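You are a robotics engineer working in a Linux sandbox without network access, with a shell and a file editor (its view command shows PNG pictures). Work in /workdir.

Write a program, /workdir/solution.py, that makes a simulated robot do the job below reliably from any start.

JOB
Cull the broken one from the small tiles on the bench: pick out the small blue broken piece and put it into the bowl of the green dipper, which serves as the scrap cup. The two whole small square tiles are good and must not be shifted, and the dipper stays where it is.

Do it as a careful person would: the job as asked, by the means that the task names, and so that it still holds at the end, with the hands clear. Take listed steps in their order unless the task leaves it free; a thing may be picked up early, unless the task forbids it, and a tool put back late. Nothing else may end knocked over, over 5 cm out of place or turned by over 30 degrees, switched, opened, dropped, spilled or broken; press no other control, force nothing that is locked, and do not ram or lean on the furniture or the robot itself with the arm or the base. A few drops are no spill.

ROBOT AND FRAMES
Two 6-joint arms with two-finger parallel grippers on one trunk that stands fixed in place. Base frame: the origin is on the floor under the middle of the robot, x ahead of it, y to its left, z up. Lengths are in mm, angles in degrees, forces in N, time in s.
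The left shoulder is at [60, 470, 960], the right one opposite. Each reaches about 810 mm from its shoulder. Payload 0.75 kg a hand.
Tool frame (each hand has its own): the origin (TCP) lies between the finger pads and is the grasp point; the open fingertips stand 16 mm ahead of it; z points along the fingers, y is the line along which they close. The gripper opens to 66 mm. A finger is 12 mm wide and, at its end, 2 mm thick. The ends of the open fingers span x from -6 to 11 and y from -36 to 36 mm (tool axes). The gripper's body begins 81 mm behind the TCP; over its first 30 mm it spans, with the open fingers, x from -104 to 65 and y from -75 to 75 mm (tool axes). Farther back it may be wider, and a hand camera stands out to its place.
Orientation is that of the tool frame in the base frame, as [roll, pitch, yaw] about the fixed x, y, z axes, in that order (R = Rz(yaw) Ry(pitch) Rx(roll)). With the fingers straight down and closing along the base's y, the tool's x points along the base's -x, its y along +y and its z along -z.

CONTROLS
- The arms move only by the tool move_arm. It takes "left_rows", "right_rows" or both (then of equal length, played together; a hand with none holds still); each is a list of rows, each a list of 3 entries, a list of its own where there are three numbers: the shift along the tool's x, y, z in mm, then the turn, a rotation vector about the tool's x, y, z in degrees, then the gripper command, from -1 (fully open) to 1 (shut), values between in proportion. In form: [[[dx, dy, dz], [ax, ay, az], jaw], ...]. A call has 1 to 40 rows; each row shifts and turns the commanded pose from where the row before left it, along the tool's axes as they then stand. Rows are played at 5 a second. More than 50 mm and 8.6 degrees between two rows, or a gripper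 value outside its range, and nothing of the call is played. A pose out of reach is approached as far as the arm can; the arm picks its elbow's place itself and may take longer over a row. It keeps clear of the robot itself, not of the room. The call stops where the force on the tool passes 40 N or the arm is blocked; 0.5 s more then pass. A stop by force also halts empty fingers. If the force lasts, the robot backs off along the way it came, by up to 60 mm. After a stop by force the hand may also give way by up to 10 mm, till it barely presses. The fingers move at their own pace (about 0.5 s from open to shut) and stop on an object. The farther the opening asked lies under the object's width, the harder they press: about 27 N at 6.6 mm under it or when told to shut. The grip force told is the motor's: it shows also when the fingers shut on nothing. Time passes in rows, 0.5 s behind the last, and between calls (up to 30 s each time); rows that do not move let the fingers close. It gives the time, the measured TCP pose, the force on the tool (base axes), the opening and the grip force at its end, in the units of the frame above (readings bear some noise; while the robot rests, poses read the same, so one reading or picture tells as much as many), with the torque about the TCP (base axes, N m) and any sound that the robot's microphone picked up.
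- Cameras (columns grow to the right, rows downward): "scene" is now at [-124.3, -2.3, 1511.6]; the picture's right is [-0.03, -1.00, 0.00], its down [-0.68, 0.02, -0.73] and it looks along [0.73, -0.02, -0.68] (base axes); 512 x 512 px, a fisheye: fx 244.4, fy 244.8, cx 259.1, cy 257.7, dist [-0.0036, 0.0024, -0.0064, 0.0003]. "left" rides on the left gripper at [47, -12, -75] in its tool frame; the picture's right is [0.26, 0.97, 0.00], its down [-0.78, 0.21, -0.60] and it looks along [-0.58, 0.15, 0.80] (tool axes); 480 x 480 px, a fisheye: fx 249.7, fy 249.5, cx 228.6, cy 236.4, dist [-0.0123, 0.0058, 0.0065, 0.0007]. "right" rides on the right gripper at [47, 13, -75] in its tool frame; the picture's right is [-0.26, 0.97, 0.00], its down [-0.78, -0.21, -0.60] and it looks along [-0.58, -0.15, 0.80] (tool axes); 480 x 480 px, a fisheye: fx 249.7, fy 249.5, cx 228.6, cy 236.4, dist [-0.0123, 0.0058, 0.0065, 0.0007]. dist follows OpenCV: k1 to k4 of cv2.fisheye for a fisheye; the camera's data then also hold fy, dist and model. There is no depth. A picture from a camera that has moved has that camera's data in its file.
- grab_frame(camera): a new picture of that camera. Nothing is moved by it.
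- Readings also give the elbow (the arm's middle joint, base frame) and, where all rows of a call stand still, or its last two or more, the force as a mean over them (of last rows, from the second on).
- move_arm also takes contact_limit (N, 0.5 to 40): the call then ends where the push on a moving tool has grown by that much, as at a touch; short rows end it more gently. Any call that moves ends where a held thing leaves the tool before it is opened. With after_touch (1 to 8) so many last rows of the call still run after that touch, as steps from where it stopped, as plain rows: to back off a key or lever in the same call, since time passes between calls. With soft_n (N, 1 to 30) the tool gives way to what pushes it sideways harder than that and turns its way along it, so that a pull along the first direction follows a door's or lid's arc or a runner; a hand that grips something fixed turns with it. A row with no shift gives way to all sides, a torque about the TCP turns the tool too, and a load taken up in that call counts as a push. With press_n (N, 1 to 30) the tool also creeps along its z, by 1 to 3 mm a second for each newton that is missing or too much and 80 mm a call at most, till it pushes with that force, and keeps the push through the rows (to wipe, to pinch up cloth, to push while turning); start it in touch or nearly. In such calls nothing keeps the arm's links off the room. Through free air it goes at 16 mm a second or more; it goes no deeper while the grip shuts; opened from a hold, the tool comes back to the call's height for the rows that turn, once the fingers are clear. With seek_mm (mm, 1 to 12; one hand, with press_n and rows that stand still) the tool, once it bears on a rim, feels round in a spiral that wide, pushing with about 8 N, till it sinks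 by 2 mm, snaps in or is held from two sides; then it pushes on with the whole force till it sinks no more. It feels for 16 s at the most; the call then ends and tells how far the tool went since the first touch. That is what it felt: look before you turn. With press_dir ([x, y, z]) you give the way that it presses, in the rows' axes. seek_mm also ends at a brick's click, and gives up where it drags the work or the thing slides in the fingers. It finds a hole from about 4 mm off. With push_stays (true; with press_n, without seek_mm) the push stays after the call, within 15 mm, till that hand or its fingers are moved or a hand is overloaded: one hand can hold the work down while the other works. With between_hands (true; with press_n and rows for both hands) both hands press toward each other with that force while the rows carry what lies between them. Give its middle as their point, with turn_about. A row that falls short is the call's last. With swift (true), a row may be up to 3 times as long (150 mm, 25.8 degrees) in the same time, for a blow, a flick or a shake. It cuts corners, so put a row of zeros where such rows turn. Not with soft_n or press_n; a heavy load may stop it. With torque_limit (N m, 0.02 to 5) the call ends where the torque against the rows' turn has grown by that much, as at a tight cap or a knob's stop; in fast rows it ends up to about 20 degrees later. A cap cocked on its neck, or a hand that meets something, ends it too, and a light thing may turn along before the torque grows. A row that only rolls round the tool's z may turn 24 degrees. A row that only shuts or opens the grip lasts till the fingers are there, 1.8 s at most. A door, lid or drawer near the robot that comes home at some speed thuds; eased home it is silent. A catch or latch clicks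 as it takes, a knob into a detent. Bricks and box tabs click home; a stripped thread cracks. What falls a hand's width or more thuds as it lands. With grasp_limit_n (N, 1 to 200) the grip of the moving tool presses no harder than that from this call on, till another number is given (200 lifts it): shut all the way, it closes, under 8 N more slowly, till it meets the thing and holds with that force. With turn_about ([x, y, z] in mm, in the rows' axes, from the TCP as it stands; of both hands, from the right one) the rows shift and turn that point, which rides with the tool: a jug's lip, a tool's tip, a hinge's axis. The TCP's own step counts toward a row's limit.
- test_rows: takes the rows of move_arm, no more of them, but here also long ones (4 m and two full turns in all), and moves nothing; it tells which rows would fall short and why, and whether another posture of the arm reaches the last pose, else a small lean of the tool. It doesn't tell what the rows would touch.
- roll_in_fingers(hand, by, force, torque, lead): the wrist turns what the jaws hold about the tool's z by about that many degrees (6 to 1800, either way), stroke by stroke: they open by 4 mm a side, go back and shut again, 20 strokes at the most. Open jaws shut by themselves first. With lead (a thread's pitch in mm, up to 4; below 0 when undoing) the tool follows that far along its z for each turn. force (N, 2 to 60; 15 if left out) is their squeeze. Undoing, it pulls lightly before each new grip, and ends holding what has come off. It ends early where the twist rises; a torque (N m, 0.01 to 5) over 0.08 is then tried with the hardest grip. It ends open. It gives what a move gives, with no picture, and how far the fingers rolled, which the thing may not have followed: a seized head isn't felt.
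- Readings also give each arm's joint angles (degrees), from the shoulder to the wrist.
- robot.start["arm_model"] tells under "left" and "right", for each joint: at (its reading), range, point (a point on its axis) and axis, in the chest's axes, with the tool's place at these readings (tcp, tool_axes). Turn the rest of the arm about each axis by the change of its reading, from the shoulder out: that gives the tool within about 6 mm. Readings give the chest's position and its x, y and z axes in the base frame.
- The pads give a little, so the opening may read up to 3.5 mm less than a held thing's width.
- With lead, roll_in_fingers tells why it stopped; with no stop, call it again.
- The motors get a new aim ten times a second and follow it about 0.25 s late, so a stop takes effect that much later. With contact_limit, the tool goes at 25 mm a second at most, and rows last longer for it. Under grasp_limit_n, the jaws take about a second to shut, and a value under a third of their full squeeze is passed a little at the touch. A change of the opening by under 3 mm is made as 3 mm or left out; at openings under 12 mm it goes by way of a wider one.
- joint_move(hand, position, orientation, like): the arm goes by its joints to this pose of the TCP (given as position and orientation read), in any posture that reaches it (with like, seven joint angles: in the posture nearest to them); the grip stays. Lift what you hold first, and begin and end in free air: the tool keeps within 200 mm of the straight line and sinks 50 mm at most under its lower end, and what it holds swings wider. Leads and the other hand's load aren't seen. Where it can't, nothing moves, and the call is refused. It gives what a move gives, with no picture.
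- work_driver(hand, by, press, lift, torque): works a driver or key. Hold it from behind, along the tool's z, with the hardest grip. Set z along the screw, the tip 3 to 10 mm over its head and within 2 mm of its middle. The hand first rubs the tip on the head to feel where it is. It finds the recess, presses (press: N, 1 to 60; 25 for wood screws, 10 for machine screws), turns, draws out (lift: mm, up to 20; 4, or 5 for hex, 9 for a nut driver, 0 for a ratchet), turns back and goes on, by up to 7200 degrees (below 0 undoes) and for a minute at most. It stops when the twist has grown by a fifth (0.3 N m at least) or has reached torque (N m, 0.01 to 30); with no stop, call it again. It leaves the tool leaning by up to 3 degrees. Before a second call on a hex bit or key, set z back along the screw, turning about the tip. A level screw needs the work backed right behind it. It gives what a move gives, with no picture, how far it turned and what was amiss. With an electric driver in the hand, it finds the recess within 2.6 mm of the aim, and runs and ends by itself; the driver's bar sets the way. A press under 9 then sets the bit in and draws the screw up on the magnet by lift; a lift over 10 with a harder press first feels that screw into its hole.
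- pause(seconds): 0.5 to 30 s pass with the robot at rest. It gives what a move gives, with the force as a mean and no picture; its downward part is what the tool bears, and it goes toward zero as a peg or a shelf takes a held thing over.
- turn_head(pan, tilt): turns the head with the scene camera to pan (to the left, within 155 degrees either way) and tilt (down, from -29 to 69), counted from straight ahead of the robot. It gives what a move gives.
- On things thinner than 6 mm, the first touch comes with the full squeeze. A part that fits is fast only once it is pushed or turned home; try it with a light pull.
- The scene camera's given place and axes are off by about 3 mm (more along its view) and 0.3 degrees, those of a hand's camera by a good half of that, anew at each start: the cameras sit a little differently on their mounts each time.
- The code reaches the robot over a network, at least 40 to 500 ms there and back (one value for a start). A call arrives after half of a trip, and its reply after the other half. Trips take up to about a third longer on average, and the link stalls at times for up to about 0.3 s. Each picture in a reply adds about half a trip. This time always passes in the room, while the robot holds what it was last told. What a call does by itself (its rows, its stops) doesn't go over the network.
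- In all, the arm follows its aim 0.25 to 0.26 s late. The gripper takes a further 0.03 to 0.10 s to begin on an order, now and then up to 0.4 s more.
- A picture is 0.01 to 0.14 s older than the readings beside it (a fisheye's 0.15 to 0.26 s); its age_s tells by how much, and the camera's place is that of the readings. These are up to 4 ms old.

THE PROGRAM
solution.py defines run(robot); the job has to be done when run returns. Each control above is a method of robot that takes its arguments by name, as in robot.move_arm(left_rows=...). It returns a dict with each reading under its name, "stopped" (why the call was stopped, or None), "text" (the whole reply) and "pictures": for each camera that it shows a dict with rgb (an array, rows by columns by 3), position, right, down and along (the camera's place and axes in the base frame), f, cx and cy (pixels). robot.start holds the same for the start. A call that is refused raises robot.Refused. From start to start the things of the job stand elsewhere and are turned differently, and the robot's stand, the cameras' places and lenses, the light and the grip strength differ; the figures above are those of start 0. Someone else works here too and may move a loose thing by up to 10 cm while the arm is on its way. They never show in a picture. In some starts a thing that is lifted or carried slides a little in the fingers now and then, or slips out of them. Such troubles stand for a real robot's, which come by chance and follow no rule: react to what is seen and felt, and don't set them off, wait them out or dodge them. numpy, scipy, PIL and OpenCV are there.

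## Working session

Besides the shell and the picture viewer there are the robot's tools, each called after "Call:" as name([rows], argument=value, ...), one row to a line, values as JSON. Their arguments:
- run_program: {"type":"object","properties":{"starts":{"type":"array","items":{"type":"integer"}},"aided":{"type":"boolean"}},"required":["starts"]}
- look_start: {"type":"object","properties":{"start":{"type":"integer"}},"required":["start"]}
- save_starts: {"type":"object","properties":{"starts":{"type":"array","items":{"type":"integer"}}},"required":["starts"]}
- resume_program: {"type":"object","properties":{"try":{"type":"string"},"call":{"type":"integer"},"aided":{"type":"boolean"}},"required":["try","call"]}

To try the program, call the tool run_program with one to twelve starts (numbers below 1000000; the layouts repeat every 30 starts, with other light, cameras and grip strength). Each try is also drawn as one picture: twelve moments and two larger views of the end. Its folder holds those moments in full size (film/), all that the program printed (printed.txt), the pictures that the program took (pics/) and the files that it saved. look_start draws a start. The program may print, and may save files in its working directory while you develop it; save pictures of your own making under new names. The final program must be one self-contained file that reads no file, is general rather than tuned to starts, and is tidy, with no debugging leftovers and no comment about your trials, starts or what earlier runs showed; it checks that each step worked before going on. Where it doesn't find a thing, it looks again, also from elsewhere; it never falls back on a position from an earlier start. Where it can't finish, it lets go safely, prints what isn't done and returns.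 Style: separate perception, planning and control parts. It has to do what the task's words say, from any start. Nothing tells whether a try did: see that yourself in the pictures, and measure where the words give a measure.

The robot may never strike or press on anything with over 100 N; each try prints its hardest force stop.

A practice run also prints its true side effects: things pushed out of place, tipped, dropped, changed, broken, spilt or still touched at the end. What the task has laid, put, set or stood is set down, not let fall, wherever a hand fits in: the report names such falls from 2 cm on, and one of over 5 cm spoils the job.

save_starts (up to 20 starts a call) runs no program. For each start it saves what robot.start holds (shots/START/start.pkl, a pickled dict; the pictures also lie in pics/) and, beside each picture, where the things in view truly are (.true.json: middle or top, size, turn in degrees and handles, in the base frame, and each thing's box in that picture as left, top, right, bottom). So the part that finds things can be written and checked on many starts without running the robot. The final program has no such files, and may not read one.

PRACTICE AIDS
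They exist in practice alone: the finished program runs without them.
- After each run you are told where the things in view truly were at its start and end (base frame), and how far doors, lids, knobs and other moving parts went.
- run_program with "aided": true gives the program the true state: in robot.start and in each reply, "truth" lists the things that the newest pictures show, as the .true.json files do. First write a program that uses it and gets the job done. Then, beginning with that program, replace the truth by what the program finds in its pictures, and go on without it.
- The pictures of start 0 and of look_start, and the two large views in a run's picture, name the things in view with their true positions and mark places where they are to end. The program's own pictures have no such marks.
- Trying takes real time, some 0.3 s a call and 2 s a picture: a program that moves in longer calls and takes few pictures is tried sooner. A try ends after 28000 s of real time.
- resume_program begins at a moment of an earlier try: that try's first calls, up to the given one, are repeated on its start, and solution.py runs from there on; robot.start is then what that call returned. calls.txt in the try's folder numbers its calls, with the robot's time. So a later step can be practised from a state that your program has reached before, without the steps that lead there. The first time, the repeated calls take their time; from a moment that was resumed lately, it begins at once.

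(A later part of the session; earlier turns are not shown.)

View /workdir/v.png

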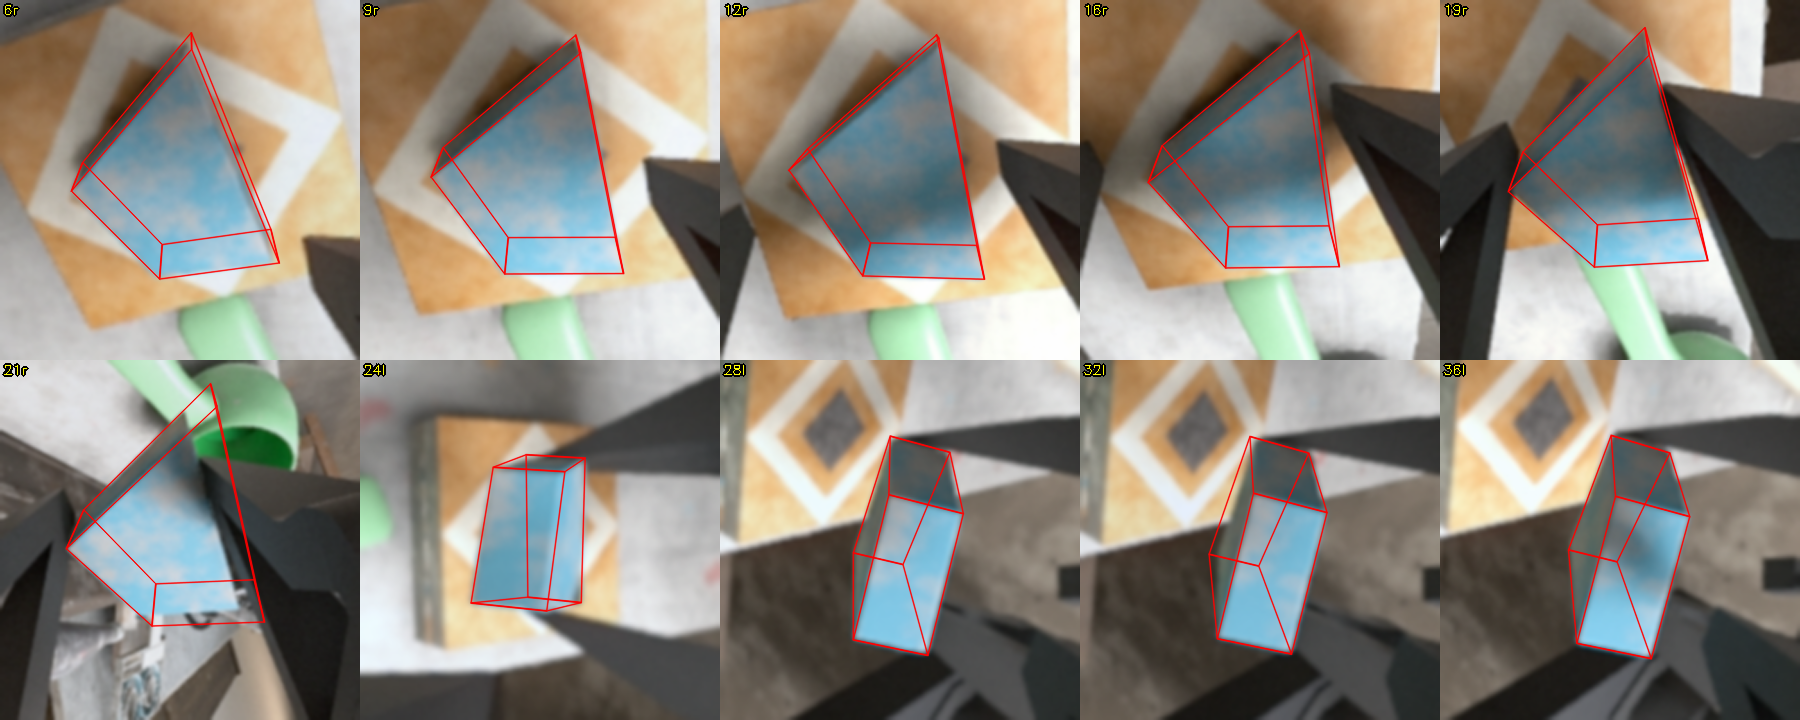

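```bash
cd /workdir; ls; ls dev runs; cat dev/p0_head.py; cat dev/build.sh
```

```text
dev
m_right.png
m_scene.png
mont.py
pics
runs
shots
solution.py
start0
summ.py
v.png
dev:
S.py
base.py
build.sh
cam.py
feas.py
grid.py
p0_head.py
p1_perc.py
p2_plan.py
p3_ctrl.py
replay.py
shim.py
t1.py
t2.py
t3.py
t4.py
t5.py
t6.py
viz.py

runs:
003_start0
004_start20
005_start20
006_start20
"""Cull the blue broken tile piece into the bowl of the green dipper.

The bowl's mouth is hardly wider than the piece, so a hand that holds the piece by
its edges cannot reach in. One hand therefore lifts it by its edges, the other takes
it over by its faces and lowers it end first to the bottom of the bowl.

Lengths are in mm. A pose is a 4 x 4 matrix, in the base frame unless named otherwise.
"""
from dataclasses import dataclass

import cv2
import numpy as np
from scipy.optimize import least_squares, minimize
from scipy.spatial.transform import Rotation

# ----------------------------------------------------------------------------------
# Shapes and geometry
# ----------------------------------------------------------------------------------

AHEAD, LEFT, UP = np.eye(3)
BENCH_Z = 850.0
TILE_THICKNESS = 16.0

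# The piece is a prism. Its frame: the origin is the centre of mass, x runs along the
# long side to the sharp corner, y across to the blunt corner, z through the faces.
PIECE_OUTLINE = np.array([(-30.6, -17.6), (34.7, -17.6), (12.0, 26.0), (-23.0, 15.8)])
PIECE_THICKNESS = 18.0
PIECE_CORNERS = np.array([(x, y, side * PIECE_THICKNESS / 2)
                          for side in (-1, 1) for x, y in PIECE_OUTLINE])
PIECE_SIDES = np.roll(PIECE_OUTLINE, -1, 0) - PIECE_OUTLINE
PIECE_NORMALS = np.array([(0, 0, -1), (0, 0, 1)]
                         + [np.array([dy, -dx, 0]) / np.hypot(dx, dy) for dx, dy in PIECE_SIDES])
PIECE_FACE_DISTANCES = (PIECE_CORNERS @ PIECE_NORMALS.T).max(0)
# Each edge: its two corners and its two faces.
PIECE_EDGES = np.array([edge for i in range(4) for edge in (
    (i, (i + 1) % 4, 0, 2 + i), (4 + i, 4 + (i + 1) % 4, 1, 2 + i), (i, 4 + i, 2 + i, 2 + (i - 1) % 4))])

# The bowl's frame: the origin is the middle of the mouth, z points out of it.
MOUTH_RADIUS = 38.0
BOWL_RADIUS = 46.0
BOWL_INSIDE = np.array([(38, 0), (42, -14), (44, -30), (43, -44), (38, -55), (32, -60),
                        (24, -63), (0, -63)], float)
BELLY_DEPTH = 32.0
BELLY_HEIGHT = 38.0
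USUAL_BOWL_TILT = np.radians(18)

FULL_OPENING = 66.0
FINGER_TIP = 16.0
PAD_X = 3.0


def finger_section(back):
    """A finger's half width and thickness, this far behind its tip."""
    return 6 + 0.22 * back, np.minimum(2 + 0.38 * back, 22)


def unit(v):
    v = np.asarray(v, float)
    return v / (np.linalg.norm(v, axis=-1, keepdims=True) + 1e-12)


def make_pose(rotation=np.eye(3), position=(0, 0, 0)):
    pose = np.eye(4)
    pose[:3, :3], pose[:3, 3] = rotation, position
    return pose


def axes_from(z, x):
    """The rotation with this z axis whose x axis is as near to x as can be."""
    z = unit(z)
    y = unit(np.cross(z, x))
    return np.column_stack([np.cross(y, z), y, z])


def turn(vector):
    return Rotation.from_rotvec(vector).as_matrix()


def turn_between(a, b):
    """The rotation vector, in base axes, that takes pose a's axes to pose b's."""
    return Rotation.from_matrix(b[:3, :3] @ a[:3, :3].T).as_rotvec()


def nudged(pose, shift=(0, 0, 0), rotation=(0, 0, 0)):
    """The pose shifted, and turned about its own origin, along the base axes."""
    return make_pose(turn(rotation) @ pose[:3, :3], pose[:3, 3] + shift)


def transform(pose, points):
    return np.asarray(points, float) @ pose[:3, :3].T + pose[:3, 3]


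def angle_between(a, b):
    return np.arccos(np.clip(unit(a) @ unit(b), -1, 1))


def distance(a, b):
    return np.linalg.norm(a[:3, 3] - b[:3, 3])


cd /workdir/dev; cat p0_head.py p1_perc.py p2_plan.py p3_ctrl.py > S.py
if [ "$1" = final ]; then cp S.py ../solution.py; else cat S.py shim.py > ../solution.py; fi
```

```bash
cd /workdir; cat dev/p1_perc.py
```

```text
# ----------------------------------------------------------------------------------
# Perception
# ----------------------------------------------------------------------------------

class View:
    """One fisheye picture, colour balanced, with the pose of its camera."""

    def __init__(self, picture, tool=None, opening=FULL_OPENING):
        self.tool, self.opening = tool, opening
        self.pose = make_pose(axes_from(picture["along"], picture["right"]), picture["position"])
        self.origin = self.pose[:3, 3]
        self.focal = np.array([picture["f"], picture.get("fy", picture["f"])])
        self.centre = np.array([picture["cx"], picture["cy"]])
        self.lens = np.r_[np.asarray(picture.get("dist", np.zeros(4)))[::-1], 1.0]
        self.rgb = self._balanced(np.asarray(picture["rgb"], np.float32))

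    @staticmethod
    def _balanced(rgb):
        """Take out the colour cast, judged by the bright, nearly grey pixels."""
        pixels = cv2.blur(rgb, (3, 3))[::3, ::3].reshape(-1, 3)
        high, low = pixels.max(1), pixels.min(1)
        grey = pixels[(high - low < 0.25 * high) & (high > 90) & (high < 250)]
        if len(grey) < 100:
            return rgb
        bright = grey[grey.sum(1) >= np.median(grey.sum(1))]
        cast = np.median(bright / bright.mean(1, keepdims=True), axis=0)
        clipped = np.clip((rgb.min(2, keepdims=True) - 215) / 35, 0, 1)
        return (rgb / cast * (1 - clipped) + rgb * clipped).astype(np.float32)

    def project(self, points):
        q = (np.asarray(points, float) - self.origin) @ self.pose[:3, :3]
        radius = np.hypot(q[..., 0], q[..., 1]) + 1e-9
        theta = np.arctan2(radius, q[..., 2])
        bent = theta * np.polyval(self.lens, theta ** 2)
        return q[..., :2] * (bent / radius)[..., None] * self.focal + self.centre

    def ray(self, pixels):
        m = (np.asarray(pixels, float) - self.centre) / self.focal
        bent = np.linalg.norm(m, axis=-1, keepdims=True) + 1e-9
        theta = bent
        for _ in range(6):
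            theta = bent / np.polyval(self.lens, theta ** 2)
        return np.concatenate([m * np.sin(theta) / bent, np.cos(theta)], -1) @ self.pose[:3, :3].T

    def at_height(self, pixels, z):
        ray = self.ray(pixels)
        return self.origin + ray * (z - self.origin[2]) / np.minimum(ray[..., 2:], -1e-3)

    def hides(self, points):
        """Which points lie outside the picture or behind the fingers of the camera's hand."""
        pixels = self.project(points)
        size = np.array(self.rgb.shape[1::-1])
        hidden = ((pixels < 3) | (pixels > size - 4)).any(1)
        hidden |= np.linalg.norm(pixels - self.centre, axis=1) > 1.08 * self.focal[0]
        if self.tool is not None:
            sight = np.linspace(self.origin, points, 40)[10:-1]
            x, y, z = np.moveaxis(transform(np.linalg.inv(self.tool), sight), -1, 0)
            half_width, thickness = finger_section(FINGER_TIP - z)
            out = np.abs(y) - self.opening / 2
            hidden |= ((z < FINGER_TIP + 2) & (np.abs(x - PAD_X) < half_width + 3)
                       & (out > -1) & (out < thickness + 3)).any(0)
        return hidden


class CloseUp:
    """A distortion-free crop of a view around a point, at a fixed scale there."""

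    SCALE = 2.0  # pixels per mm

    def __init__(self, view, target, reach):
        self.origin = view.origin
        self.axes = axes_from(target - view.origin, view.pose[:3, 0])
        self.focal = self.SCALE * np.linalg.norm(target - view.origin)
        self.middle = int(reach * self.SCALE)
        steps = np.arange(2 * self.middle + 1)
        source = view.project(self.origin + self.ray(np.stack(np.meshgrid(steps, steps), -1)))
        source = source.astype(np.float32)
        rgb = cv2.remap(view.rgb, source[..., 0], source[..., 1], cv2.INTER_LINEAR)
        self.rgb = cv2.GaussianBlur(rgb, (0, 0), 0.8)

    def project(self, points):
        q = (points - self.origin) @ self.axes
        return q[..., :2] / np.maximum(q[..., 2:], 1.0) * self.focal + self.middle

    def ray(self, pixels):
        m = (np.asarray(pixels, float) - self.middle) / self.focal
        return unit(np.concatenate([m, np.ones_like(m[..., :1])], -1)) @ self.axes.T

    def sample(self, pixels):
        pixels = pixels.astype(np.float32)
        return cv2.remap(self.rgb, pixels[..., 0], pixels[..., 1], cv2.INTER_LINEAR)


def blueness(rgb):
    red, green, blue = np.moveaxis(rgb, -1, 0)
    return (blue - red - 2 * np.maximum(green - blue, 0)) / (blue + 60)


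def greenness(rgb):
    red, green, blue = np.moveaxis(rgb, -1, 0)
    return (green - np.maximum(red, blue)) / (green + 25)


def blobs(mask, gap):
    """The pixels (column, row) of each patch of the mask; gaps this wide are bridged."""
    joined = cv2.dilate(mask.astype(np.uint8), np.ones((gap, gap), np.uint8))
    count, labels = cv2.connectedComponents(joined)
    found = [np.argwhere(mask & (labels == i))[:, ::-1] for i in range(1, count)]
    return sorted(found, key=len, reverse=True)


def over_bench(point):
    return 340 < point[0] < 690 and -480 < point[1] < 300


def spot_piece(view, near=None, within=np.inf):
    """Roughly where the piece lies: the biggest blue patch of about its size."""
    height = BENCH_Z + 35 if near is None else near[2]
    blue = blueness(cv2.GaussianBlur(view.rgb, (0, 0), 0.7))
    best, best_score = None, 0.0
    for pixels in blobs(blue > 0.07, 3):
        place = view.at_height(pixels.mean(0), height)
        if not over_bench(place) or (near is not None and np.linalg.norm(place - near) > within):
            continue
        pixel_size = np.linalg.norm(place - view.origin) / view.focal[0]
        score = blue[pixels[:, 1], pixels[:, 0]].sum() * pixel_size ** 2
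        if 200 < len(pixels) * pixel_size ** 2 < 5000 and score > best_score:
            best, best_score = place, score
    return best


def resting_poses(place):
    """The ways the piece can rest around a place: on either face or on a side."""
    return [make_pose(turn(UP * yaw) @ axes_from(-down, AHEAD + LEFT).T, place)
            for down in PIECE_NORMALS for yaw in np.arange(8) * np.pi / 4]


@dataclass
class Doubt:
    """How far a guessed pose may be off: shifts and turns along these axes."""
    shift: tuple
    degrees: tuple
    axes: np.ndarray

    def apply(self, pose, x):
        return nudged(pose, self.axes @ (x[:3] * self.shift),
                      self.axes @ np.radians(x[3:] * self.degrees))


@dataclass
class Sighting:
    pose: np.ndarray
    quality: float


class PieceFitter:
    """Fits the piece's prism to a close-up: first to its blue, then to its edges."""

    DIRECTIONS = np.array([(np.cos(a), np.sin(a)) for a in np.arange(32) * np.pi / 16])
    STEP = 0.5  # pixels between samples across an edge

    def __init__(self, view, place):
        self.view = view
        self.crop = CloseUp(view, place, 75)
        patches = [p for p in blobs(blueness(self.crop.rgb) > 0.08, 9) if len(p) > 100]
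        self.blue = max(patches, key=self._prominence) if patches else None
        if patches:
            self.extent = np.percentile(self.blue @ self.DIRECTIONS.T, 99.5, axis=0)

    def _prominence(self, pixels):
        off = np.linalg.norm(pixels.mean(0) - self.crop.middle) / CloseUp.SCALE
        return len(pixels) / (1 + (off / 35) ** 2)

    def fit(self, guesses, doubt):
        """The best fit that starts from one of the guessed poses, or None."""
        if self.blue is None:
            return None
        rough = sorted((self._fit_blue(guess, doubt) for guess in guesses), key=lambda fit: fit[0])
        starts = [(guess, x) for _, guess, x in rough[:8]]
        if len(guesses) == 1:
            starts.append((guesses[0], np.zeros(6)))
        _, quality, guess, x = max((self._fit_edges(guess, doubt, x) for guess, x in starts),
                                   key=lambda fit: fit[0])
        # A thin side face is easily taken for a wider one: try the neighbouring fits too.
        steps = np.vstack([np.zeros(6), 1.2 * np.eye(6)[3:], -1.2 * np.eye(6)[3:]])
        _, quality, guess, x = max((self._fit_edges(guess, doubt, x + step) for step in steps),
                                   key=lambda fit: fit[0])
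        return Sighting(doubt.apply(guess, x), quality)

    def _spare(self, pose):
        """By how many pixels the prism reaches beyond the blue, in each direction."""
        corners = self.crop.project(transform(pose, PIECE_CORNERS))
        return (corners @ self.DIRECTIONS.T).max(0) - self.extent

    def _fit_blue(self, guess, doubt):
        def residuals(x):
            spare = self._spare(doubt.apply(guess, x))
            return np.r_[np.where(spare < 0, spare / 2, 0.6 * np.log1p(np.abs(spare) / 4)), x]

        result = least_squares(residuals, np.zeros(6), method="lm", max_nfev=70)
        return result.cost, guess, result.x

    def _visible_edges(self, pose):
        """Points on the edges in sight, their directions, and how much each one counts."""
        eye = transform(np.linalg.inv(pose), self.crop.origin)
        facing = (PIECE_NORMALS @ eye - PIECE_FACE_DISTANCES) / np.linalg.norm(eye)
        corners = self.crop.project(transform(pose, PIECE_CORNERS))
        samples = []
        for a, b, *faces in PIECE_EDGES:
            low, high = np.sort(facing[faces])
            # The far edge of a face that is seen at a graze cannot be told from the near one.
            if high < 0.1:
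                continue
            count = int(np.linalg.norm(corners[a] - corners[b]) / 6)
            side = PIECE_CORNERS[b] - PIECE_CORNERS[a]
            samples += [(*(PIECE_CORNERS[a] + side * (i + 0.5) / count), *unit(side), low < 0.1)
                        for i in range(count)]
        samples = np.array(samples)
        shown = ~self.view.hides(transform(pose, samples[:, :3]))
        return samples[shown, :3], samples[shown, 3:6], samples[shown, 6] > 0

    def _edge_strength(self, pose, points, along, reach):
        """How sharply the colour changes at each offset across the edges."""
        pixels = self.crop.project(transform(pose, points))
        tangent = unit(self.crop.project(transform(pose, points + along)) - pixels)
        normal = tangent[:, ::-1] * (1, -1)
        offsets = np.arange(-reach - 5, reach + 5.1, self.STEP)
        line = pixels[:, None] + normal[:, None] * offsets[:, None]
        colour = np.mean([self.crop.sample(line + tangent[:, None] * s) for s in (-4, -2, 0, 2, 4)], 0)
        tone = np.log(colour + 30)
        change = tone[:, 13:-7] - tone[:, 7:-13] - 0.22 * (tone[:, 20:] - tone[:, :-20])
        shade = change.mean(2, keepdims=True)
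        strength = np.sqrt(shade[..., 0] ** 2 + 2 * ((change - shade) ** 2).sum(2))
        peak = strength >= cv2.dilate(strength, np.ones((1, 9), np.uint8))
        return pixels, normal, offsets[10:-10], peak * strength / (strength + 0.04)

    def _fit_edges(self, guess, doubt, x):
        """Score, share of the outline matched, guess and parameters of the nearest fit."""
        for reach in (10, 7, 5, 3, 3):
            pose = doubt.apply(guess, x)
            points, along, outline = self._visible_edges(pose)
            if len(points) < 8:
                return -np.inf, 0.0, guess, x
            pixels, normal, offsets, strength = self._edge_strength(pose, points, along, reach)
            best = (strength * np.exp(-(offsets / reach) ** 2)).argmax(1)
            weight = strength[np.arange(len(best)), best]
            edge = pixels + normal * offsets[best, None]

            def misses(x):
                seen = self.crop.project(transform(doubt.apply(guess, x), points))
                return ((seen - edge) * normal).sum(1)

            def residuals(x):
                miss = misses(x)
                robust = np.sign(miss) * np.sqrt(np.log1p((miss * 3 / reach) ** 2))
                overflow = np.minimum(self._spare(doubt.apply(guess, x)) + 3, 0)
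                return np.r_[1.5 * weight * robust, overflow / 2, x]

            x = least_squares(residuals, x, method="lm", max_nfev=28).x
        match = weight * np.exp(-(misses(x) / 1.5) ** 2)
        overflow = np.maximum(-self._spare(doubt.apply(guess, x)) - 3, 0).mean()
        score = (match - np.where(outline, 0.3, 0.2)).sum() - 10 * overflow - 0.5 * x @ x
        quality = (match[outline] > 0.3).sum() / max(outline.sum(), 15) - 0.2 * overflow
        return score, quality, guess, x


def find_resting_piece(view, place):
    """The pose of the piece that rests near a place, any way up."""
    fitter = PieceFitter(view, place)
    if fitter.blue is None:
        return None
    ray = fitter.crop.ray(fitter.blue.mean(0))
    place = view.origin + ray * np.linalg.norm(place - view.origin)
    return fitter.fit(resting_poses(place), Doubt((15, 15, 15), (3, 3, 20), np.eye(3)))


def track_piece(view, guess, shift, degrees):
    """The pose of the piece, known to within about so many mm and degrees in its own axes."""
    doubt = Doubt(np.ones(3) * shift, np.ones(3) * degrees, guess[:3, :3])
    return PieceFitter(view, guess[:3, 3]).fit([guess], doubt)


def spot_bowl(view):
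    """Roughly how the bowl stands, from the dipper's outline; it leans to its handle."""
    green = greenness(cv2.GaussianBlur(view.rgb, (0, 0), 0.7)) > 0.07
    for pixels in blobs(green, 3)[:5]:
        mask = np.zeros(green.shape, np.uint8)
        mask[pixels[:, 1], pixels[:, 0]] = 1
        mask = cv2.morphologyEx(mask, cv2.MORPH_CLOSE, np.ones((5, 5), np.uint8))
        outline = max(cv2.findContours(mask, cv2.RETR_EXTERNAL, cv2.CHAIN_APPROX_NONE)[0], key=len)
        depth = cv2.distanceTransform(cv2.fillPoly(mask, [outline], 1), cv2.DIST_L2, 5)
        core = np.argwhere(depth > 0.8 * depth.max())[:, ::-1].mean(0)
        belly = view.at_height(core, BENCH_Z + BELLY_HEIGHT)
        radius = depth.max() * np.linalg.norm(belly - view.origin) / view.focal[0]
        if not over_bench(belly) or not 0.55 < radius / BOWL_RADIUS < 1.4:
            continue
        spread = view.at_height(pixels, BENCH_Z + 25) - belly
        handle = spread[np.linalg.norm(spread[:, :2], axis=1) > BOWL_RADIUS + 35]
        toward = unit(handle.mean(0) * (1, 1, 0)) if len(handle) > 5 else np.zeros(3)
        axis = unit(UP + toward * np.tan(USUAL_BOWL_TILT))
        return make_pose(axes_from(axis, AHEAD), belly + axis * BELLY_DEPTH)
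    return None


def find_mouth(view, guess, degrees):
    """The pose of the bowl's mouth, from the border of the deep green inside it."""
    crop = CloseUp(view, guess[:3, 3], 85)
    inside = greenness(crop.rgb) > 0.36
    patches = [p for p in blobs(inside, 3) if len(p) > 500]
    if not patches:
        return None
    pixels = np.vstack(patches).astype(np.int32)
    hull = cv2.fillConvexPoly(np.zeros(inside.shape, np.uint8), cv2.convexHull(pixels), 1)
    border = cv2.findContours(hull, cv2.RETR_EXTERNAL, cv2.CHAIN_APPROX_NONE)[0][0][::2, 0]
    near = cv2.dilate(inside.astype(np.uint8), np.ones((3, 3), np.uint8))
    lip = cv2.dilate(crop.rgb.max(2), np.ones((7, 7), np.uint8)) > 1.15 * crop.rgb.max(2)
    border = border[(near > 0)[border[:, 1], border[:, 0]] & lip[border[:, 1], border[:, 0]]]
    if len(border) < 40:
        return None
    rays = crop.ray(border)
    doubt = Doubt((25, 25, 25), (degrees, degrees, 1), guess[:3, :3])
    circle = np.array([(np.cos(a), np.sin(a), 0) for a in np.arange(720) * np.pi / 360])

    def misses(x):
        pose = doubt.apply(guess, x)
        along = ((pose[:3, 3] - crop.origin) @ pose[:3, 2]) / (rays @ pose[:3, 2])
        radial = crop.origin + rays * along[:, None] - pose[:3, 3]
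        rim = pose[:3, 3] + MOUTH_RADIUS * unit(radial)
        tangent = unit(crop.project(rim + np.cross(pose[:3, 2], unit(radial))) - crop.project(rim))
        return ((border - crop.project(rim)) * tangent[:, ::-1] * (1, -1)).sum(1)

    def residuals(x, tolerance):
        miss = misses(x)
        return np.r_[0.5 * np.sign(miss) * np.sqrt(np.log1p((miss / tolerance) ** 2)), x]

    start = crop.origin + crop.ray(pixels.mean(0)) * crop.focal / CloseUp.SCALE
    x = np.r_[(start - guess[:3, 3]) @ guess[:3, :3] / doubt.shift, 0, 0, 0]
    for tolerance in (6, 2.5, 1):
        x = least_squares(residuals, x, args=(tolerance,), method="lm").x
    pose = doubt.apply(guess, x)
    seen = (rays[np.abs(misses(x)) < 1.5] - unit(pose[:3, 3] - crop.origin)) @ crop.axes
    sectors = np.unique((np.arctan2(seen[:, 1], seen[:, 0]) // (np.pi / 12)))
    return Sighting(pose, len(sectors) / 24)
```

```bash
cd /workdir; cat dev/p2_plan.py; cat dev/p3_ctrl.py; cat dev/shim.py
```

```text
# ----------------------------------------------------------------------------------
# Planning
# ----------------------------------------------------------------------------------

FULL_OPENING = 66.0
RELEASE_PLAY = 9.0
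FINGER_TIP = 16.0
PAD_X = 3.0
TRAVEL_Z = 1040.0
HANDOVER_Z = 995.0


class Kinematics:
    """Tells how comfortably an arm, elbow up, reaches a pose of its tool."""

    def __init__(self, model, chest):
        shoulder, elbow, wrist = np.array(model["point"])[[1, 3, 5]]
        self.shoulder = shoulder + chest
        self.side = np.sign(shoulder[1])
        self.upper = np.linalg.norm(elbow - shoulder)
        self.fore = np.linalg.norm(wrist - elbow)
        self.hand = np.linalg.norm(model["tcp"] - wrist)

    def posture(self, tool):
        """Reach to spare in mm, and the wrist's twist, bend and roll in degrees."""
        to_wrist = tool[:3, 3] - self.hand * tool[:3, 2] - self.shoulder
        span = np.linalg.norm(to_wrist)
        across = unit(np.cross(UP, to_wrist))
        cosine = (span ** 2 + self.fore ** 2 - self.upper ** 2) / (2 * span * self.fore)
        forearm = turn(across * np.arccos(np.clip(cosine, -1, 1))) @ unit(to_wrist)
        hinge = unit(np.cross(forearm, tool[:3, 2]))
        twist = np.arctan2(np.cross(across, hinge) @ forearm, across @ hinge)
        roll = np.arctan2(np.cross(hinge, tool[:3, 1]) @ tool[:3, 2], hinge @ tool[:3, 1])
        bend = angle_between(forearm, tool[:3, 2])
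        return (self.upper + self.fore - span, *np.degrees([twist, bend, roll]))

    def strain(self, tool):
        """Zero for a pose well within reach, growing with what it lacks."""
        spare, twist, bend, roll = self.posture(tool)
        return np.maximum([18 - spare, abs(twist) - 75, 25 - bend, bend - 118,
                           abs(roll) - 155], 0).sum()

    def turning_points(self, start, goal):
        """Poses on the way that keep the wrist from rolling through its end stop."""
        first, last = self.posture(start)[3], self.posture(goal)[3]
        if abs(last - first) < 120:
            return []
        z = unit(start[:3, 2] + goal[:3, 2])
        middle = make_pose(axes_from(z, start[:3, 0]), (start[:3, 3] + goal[:3, 3]) / 2)
        roll = np.radians((first + last) / 2 - self.posture(middle)[3])
        return [nudged(middle, rotation=z * roll)]

    def parking_pose(self):
        return make_pose(axes_from(-UP, -AHEAD), (280, 270 * self.side, 1140))


def backed_off(tool, gap):
    return nudged(tool, -gap * tool[:3, 2])


def finger_points(opening, length=66.0):
    """Points along the edges of both fingers, in the tool frame."""
    back = np.arange(0, length, 3.0)
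    thickness = np.minimum(2 + 0.38 * back, 22)
    return np.vstack([np.column_stack([PAD_X + edge * (6 + 0.22 * back),
                                       side * (opening / 2 + outer * thickness),
                                       FINGER_TIP - back])
                      for side in (-1, 1) for edge in (-1, 1) for outer in (0, 1)])


def piece_points():
    """Points along the edges of the piece, in its own frame."""
    pairs = [(i + face, (i + 1) % 4 + face) for i in range(4) for face in (0, 4)]
    return np.vstack([np.linspace(PIECE_CORNERS[a], PIECE_CORNERS[b], 10) for a, b in pairs])


def edge_grip(face, camera_side, lean, slant):
    """A tool pose in the piece's frame: across the long side and the blunt corner."""
    z = np.array([-np.sin(lean), 0, -face * np.cos(lean)])
    rotation = turn(AHEAD * face * slant) @ axes_from(z, AHEAD * camera_side)
    grip = make_pose(rotation, (9.0, 4.2, 0) - rotation @ (PAD_X, 0, FINGER_TIP - 6))
    lowest = (transform(grip, finger_points(FULL_OPENING))[:, 2] * face).min()
    return nudged(grip, UP * face * (2.5 - PIECE_THICKNESS / 2 - lowest))


def face_grip(camera_side):
    """A tool pose in the piece's frame: on both faces, the sharp corner pointing ahead."""
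    rotation = axes_from(AHEAD, LEFT * camera_side)
    return make_pose(rotation, (0, 2, 0) - rotation @ (PAD_X, 0, FINGER_TIP))


def plan_pick(kinematics, piece):
    """The cost and the grip (in the piece's frame) for lifting the piece by its edges."""
    face = np.sign(piece[2, 2])
    options = []
    for camera_side in (-1, 1):
        for lean in np.radians(np.arange(-40, 41, 5)):
            # The slant keeps the hand's wide body off the things behind the piece.
            grip = edge_grip(face, camera_side, lean, np.radians(5) * piece[0, 1])
            tool = piece @ grip
            strain = kinematics.strain(tool) + kinematics.strain(backed_off(tool, 30))
            roll = abs(kinematics.posture(tool)[3])
            options.append((5 * strain + abs(np.degrees(lean) - 5) + roll / 10, grip))
    return min(options, key=lambda option: option[0])


def plan_handover(giver, taker, held, x):
    """The giving tool's pose and the taking grip (in the piece's frame)."""
    options = []
    for y in np.arange(-60, 61, 20):
        for slope in np.radians([35, 40, 45, 50]):
            for pitch in np.radians([5, 15, 25]):
                along = turn(-LEFT * pitch) @ (0, -taker.side * np.cos(slope), -np.sin(slope))
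                below = turn(-LEFT * pitch) @ (0, taker.side * np.sin(slope), -np.cos(slope))
                normal = below * np.sign(held[2, 2])
                piece = make_pose(axes_from(normal, along), (x, y, HANDOVER_Z))
                giving = piece @ np.linalg.inv(held)
                grip = face_grip(np.sign(piece[0, 1]))
                strain = (giver.strain(giving) + taker.strain(piece @ grip)
                          + taker.strain(backed_off(piece @ grip, 40)))
                cost = 5 * strain + 30 * abs(slope - np.radians(42)) + 20 * pitch + 0.05 * y * taker.side
                options.append((cost, giving, grip))
    return min(options, key=lambda option: option[0])[1:]


def bowl_clearance(points):
    """The room between the bowl's wall and points (in its frame) lowered into it."""
    radius, depth = np.hypot(points[:, 0], points[:, 1]), points[:, 2]
    beside = MOUTH_RADIUS - radius
    over_lip = np.hypot(beside, depth) * np.sign(beside + depth)
    return np.where(depth > 0, over_lip, beside).min()


def floor_gap(points):
    """How far points (in the bowl's frame) are above its floor."""
    radius, depth = BOWL_INSIDE[:1:-1].T
    return (points[:, 2] - np.interp(np.hypot(points[:, 0], points[:, 1]), radius, depth)).min()


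def plan_lowering(kinematics, bowl, held, opening, rotation=None):
    """The tool pose at which to let go in the bowl, and how far the piece is then off the floor."""
    piece = transform(held, piece_points())
    hull = np.vstack([piece, finger_points(opening + RELEASE_PLAY)])
    to_bowl = np.linalg.inv(bowl)
    free = rotation is None

    def tool_at(x):
        axes = rotation
        if free:
            axes = axes_from(bowl[:3, :3] @ (x[3] / 50, x[4] / 50, -1), AHEAD)
        tool = make_pose(axes, transform(bowl, (x[0], x[1], -30)) - axes @ held[:3, 3])
        gap = floor_gap(transform(to_bowl @ tool, piece))
        return nudged(tool, bowl[:3, 2] * (abs(x[2]) - gap))

    def cost(x):
        tool = tool_at(x)
        room = bowl_clearance(transform(to_bowl @ tool, hull))
        value = abs(x[2]) - min(room, 12) + 5 * max(5 - room, 0)
        if free:
            value += kinematics.strain(tool) + kinematics.strain(nudged(tool, bowl[:3, 2] * 50))
            value += 6 * angle_between(tool[:3, 2], -UP) ** 2
        return value

    size = 5 if free else 3
    best = min((minimize(cost, x, method="Nelder-Mead", options={
        "initial_simplex": x + np.vstack([np.zeros(size), 8 * np.eye(size)]), "xatol": 0.2, "fatol": 0.05})
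        for x in (np.zeros(size), -8 * np.ones(size))), key=lambda result: result.fun)
    tool = tool_at(best.x)
    return tool, abs(best.x[2]), bowl_clearance(transform(to_bowl @ tool, hull))


# ----------------------------------------------------------------------------------
# Control
# ----------------------------------------------------------------------------------

class Setback(Exception):
    """A step did not work; the job is taken up again from a fresh look."""


class Arm:
    """One arm: remembers what it was told, reads where it got to."""

    def __init__(self, robot, name):
        self.robot, self.name = robot, name
        self.kinematics = Kinematics(robot.start["arm_model"][name], robot.start["chest position"])
        self._read(robot.start)
        self.aim = self.pose.copy()
        self.jaw = -1.0
        self.held = None  # the piece's pose in the tool frame

    def _read(self, reply):
        angles = reply[self.name + "_orientation"]
        self.pose = make_pose(Rotation.from_euler("xyz", angles, degrees=True).as_matrix(),
                              reply[self.name + "_position"])
        self.opening = reply[self.name + "_width"]

    def _play(self, rows):
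        for first in range(0, len(rows), 40):
            reply = self.robot.move_arm(**{self.name + "_rows": rows[first:first + 40]})
            self._read(reply)
            if reply["stopped"]:
                self.aim = self.pose.copy()
                raise Setback(f"the {self.name} arm was stopped: {reply['stopped']}")

    def _still(self, count):
        return [[[0, 0, 0], [0, 0, 0], self.jaw]] * count

    def move(self, *goals, pace=30.0):
        """Go through these poses in straight lines, at most pace mm a row, and come to rest."""
        rows = []
        for goal in goals:
            for stop in self.kinematics.turning_points(self.aim, goal) + [goal]:
                start, swing = self.aim, turn_between(self.aim, stop)
                count = max(distance(start, stop) / pace, np.degrees(np.linalg.norm(swing)) / 6.5)
                share = np.linspace(0, 1, int(np.ceil(1.25 * count)) + 2)[1:]
                for s in share - 0.25 * np.sin(2 * np.pi * share) / (2 * np.pi):
                    pose = nudged(start, (stop - start)[:3, 3] * s, swing * s)
                    step = np.linalg.inv(self.aim) @ pose
                    turned = Rotation.from_matrix(step[:3, :3]).as_rotvec(degrees=True)
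                    rows.append([step[:3, 3].tolist(), turned.tolist(), self.jaw])
                    self.aim = pose
        self._play(rows + self._still(1))

    def creep(self, goal, pace=8.0, tolerance=1.5):
        """Go to a nearby pose slowly, allowing for the way the soft joints trail their aim."""
        for _ in range(3):
            self.move(nudged(self.aim, (goal - self.pose)[:3, 3], turn_between(self.pose, goal)), pace=pace)
            if distance(self.pose, goal) < tolerance:
                break

    def set_opening(self, opening):
        self.jaw = float(np.clip(1 - 2 * opening / FULL_OPENING, -1, 1))
        self._play(self._still(3))

    def look(self):
        reply = self.robot.grab_frame(camera=self.name)
        return View(reply["pictures"][self.name])

    def park(self):
        self.move(self.kinematics.parking_pose(), pace=38)


class Job:
    def __init__(self, robot):
        self.robot = robot
        self.left, self.right = Arm(robot, "left"), Arm(robot, "right")

    def scene(self):
        return View(self.robot.grab_frame(camera="scene")["pictures"]["scene"])

    def run(self):
        self.right.park()
        self.left.park()
        self.robot.turn_head(pan=0, tilt=45)
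        view = self.scene()
        place, bowl = spot_piece(view), spot_bowl(view)
        print('survey', place, bowl[:3, 3], bowl[:3, 2])
        giver, taker = self.right, self.left

        tool = make_pose(axes_from((0.2, 0.15, -1), -LEFT), place + (-15, -10, 80))
        giver.move(nudged(tool, (-30, 0, 70)), tool)
        seen = find_resting_piece(giver.look(), place)
        _, grip = plan_pick(giver.kinematics, seen.pose)
        for gap in (45, 20, 0):
            giver.creep(backed_off(seen.pose @ grip, gap))
            seen = track_piece(giver.look(), seen.pose, 6, 4)
            print('pick off', gap, (np.linalg.inv(seen.pose @ grip) @ giver.pose)[:3, 3].round(1), seen.pose[:3, 3].round(1))
        giver.set_opening(0)
        print('width', giver.opening)
        giver.held = np.linalg.inv(grip)
        giver.move(nudged(giver.pose, (-12, 0, 50)), pace=10)
        seen = track_piece(giver.look(), giver.pose @ giver.held, 4, 5)
        giver.held = np.linalg.inv(giver.pose) @ seen.pose
        giving, grip = plan_handover(giver.kinematics, taker.kinematics, giver.held, place[0] - 15)
        giver.move(nudged(giver.aim, (-10, 0, 45)), giving, pace=20)
        seen = track_piece(giver.look(), giver.pose @ giver.held, 4, 5)
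        giver.held = np.linalg.inv(giver.pose) @ seen.pose
        piece = seen.pose
        above = piece[:3, 2] * np.sign(piece[2, 2])
        first = nudged(backed_off(piece @ grip, 85), above * 50)
        taker.move(make_pose(first[:3, :3], (350, 130, 1140)), first)
        seen = track_piece(taker.look(), piece, 14, 5)
        print('handover offset', (seen.pose - piece)[:3, 3].round(1), np.degrees(turn_between(piece, seen.pose)).round(1))
        for gap in (60, 35, 0):
            taker.creep(backed_off(seen.pose @ grip, gap), pace=12)
            seen = track_piece(taker.look(), seen.pose, 5, 3)
            print('take off', gap, (np.linalg.inv(seen.pose @ grip) @ taker.pose)[:3, 3].round(1), seen.pose[:3, 3].round(1))
        giver.look()
        taker.set_opening(0)
        print('width', taker.opening)
        taker.held = np.linalg.inv(grip)
        giver.set_opening(FULL_OPENING)
        giver.move(backed_off(giver.pose, 70), pace=15)
        seen = track_piece(taker.look(), taker.pose @ taker.held, 3, 4)
        taker.held = np.linalg.inv(taker.pose) @ seen.pose
        goal, fall, room = plan_lowering(taker.kinematics, bowl, taker.held, PIECE_THICKNESS)
        print('plan', goal[:3, 3].round(), goal[:3, 2].round(2), fall, room, taker.kinematics.posture(goal))
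        taker.move(nudged(goal, bowl[:3, 2] * 110), pace=20)
        for gap in (75, 35, 3):
            view = taker.look()
            bowl = find_mouth(view, bowl, 8).pose
            seen = track_piece(view, taker.pose @ taker.held, 2, 3)
            taker.held = np.linalg.inv(taker.pose) @ seen.pose
            goal, fall, room = plan_lowering(taker.kinematics, bowl, taker.held, PIECE_THICKNESS, None if gap > 70 else taker.pose[:3, :3])
            print('plan', gap, goal[:3, 3].round(1), goal[:3, 2].round(2), fall, room, bowl[:3, 3].round(1), bowl[:3, 2].round(2), taker.held[:3, 3].round(1))
            taker.creep(nudged(goal, bowl[:3, 2] * gap))
        find_mouth(taker.look(), bowl, 8)
        giver.look()
        taker.set_opening(PIECE_THICKNESS + RELEASE_PLAY)
        find_mouth(taker.look(), bowl, 8)
        taker.move(nudged(taker.pose, bowl[:3, 2] * 90), pace=8)
        taker.set_opening(FULL_OPENING)
        find_mouth(taker.look(), bowl, 8)
        taker.move(nudged(taker.aim, (-60, 0, 80)))
        self.scene()


def run(robot):
    Job(robot).run()


# ---- development shim ----
import pickle as _pk, traceback as _tb
from PIL import Image as _Im
_LOG=[]; _IMS=[]; _N=[0]; _FITS=[]
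def _draw(view,place,pieces=(),mouths=(),text='',reach=75,size=300):
    c=CloseUp(view,np.array(place,float),reach); im=(255*np.clip(c.rgb/255,0,1)**.85).astype(np.uint8); k=size/im.shape[0]
    im=cv2.resize(im,(size,size),interpolation=cv2.INTER_CUBIC)
    P=lambda X:(((c.project(X)+.5)*k-.5)*16).astype(np.int32)
    for T,col in zip(pieces,[(255,0,0),(255,255,0)]):
        if T is None: continue
        q=P(transform(T,PIECE_CORNERS))
        cv2.polylines(im,[q[:4],q[4:]]+[q[[i,i+4]] for i in range(4)],True,col,1,cv2.LINE_AA,4)
    a=np.linspace(0,6.283,60)
    for T,col in zip(mouths,[(255,0,255),(255,255,0)]):
        if T is None: continue
        cv2.polylines(im,[P(transform(T,np.c_[np.cos(a),np.sin(a),0*a]*MOUTH_RADIUS)),P(transform(T,[[0,0,0],[0,0,-63]]))],True,col,1,cv2.LINE_AA,4)
    cv2.putText(im,text,(3,14),0,.45,(0,0,0),3);cv2.putText(im,text,(3,14),0,.45,(255,255,0),1)
    return im
def _wrap(name,kind):
    f=globals()[name]
    def g(view,guess,*a,**k):
        r=f(view,guess,*a,**k); pl=guess if guess.ndim==1 else guess[:3,3]
        T=None if r is None else r.pose; q=-1 if r is None else r.quality
        _FITS.append((name,view.tag,guess,a,T,q))
        print(f'   [{view.tag}] {name} q={q:.2f}',None if T is None else (T[:3,3].round(1),(T[:3,3]-pl).round(1)),'' if T is None or guess.ndim==1 else np.degrees(turn_between(guess,T)).round(1))
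        _IMS.append(_draw(view,pl if T is None else T[:3,3],**{kind:[T]},text=f'{view.tag} {name[:10]} {q:.2f}',reach=55 if kind=='pieces' else 70))
        return r
    globals()[name]=g
_wrap('find_resting_piece','pieces');_wrap('track_piece','pieces');_wrap('find_mouth','mouths')
_vi=View.__init__
def _vinit(s,p): _vi(s,p); s.tag=p.get('tag','?')
View.__init__=_vinit
class _Spy:
    def __init__(s,r): s._r=r; s.start=r.start; s.Refused=r.Refused
    def __getattr__(s,n):
        f=getattr(s._r,n)
        def g(**k):
            r=f(**k); _N[0]+=1
            for c,p in r.get('pictures',{}).items(): p['tag']=f'{_N[0]}{c[0]}'
            _LOG.append((n,k,r))
            if n=='move_arm':
                for h in('left','right'):
                    if h+'_rows' in k: print(f' {_N[0]} t={r["clock"]} {h} n={len(k[h+"_rows"])}',r[h+'_position'],'F',r[h+'_force'],'w',r[h+'_width'],r[h+'_finger_force'],'q',np.round(r[h+'_joint angles']).astype(int)[[0,1,3,4,5,6]],r['stopped'] or '',{a:b for a,b in r.items() if 'sound' in a or 'heard' in a} or '')
            return r
        return g
_run=run
def run(robot):
    try: _run(_Spy(robot))
    except Exception: print(_tb.format_exc()); raise
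    finally:
        _pk.dump((robot.start,_LOG,_FITS),open('log.pkl','wb'))
        if _IMS:
            ims=_IMS+[np.zeros_like(_IMS[0])]*(-len(_IMS)%6)
            _Im.fromarray(np.vstack([np.hstack(ims[i:i+6]) for i in range(0,len(ims),6)])).save('fits.png')
```

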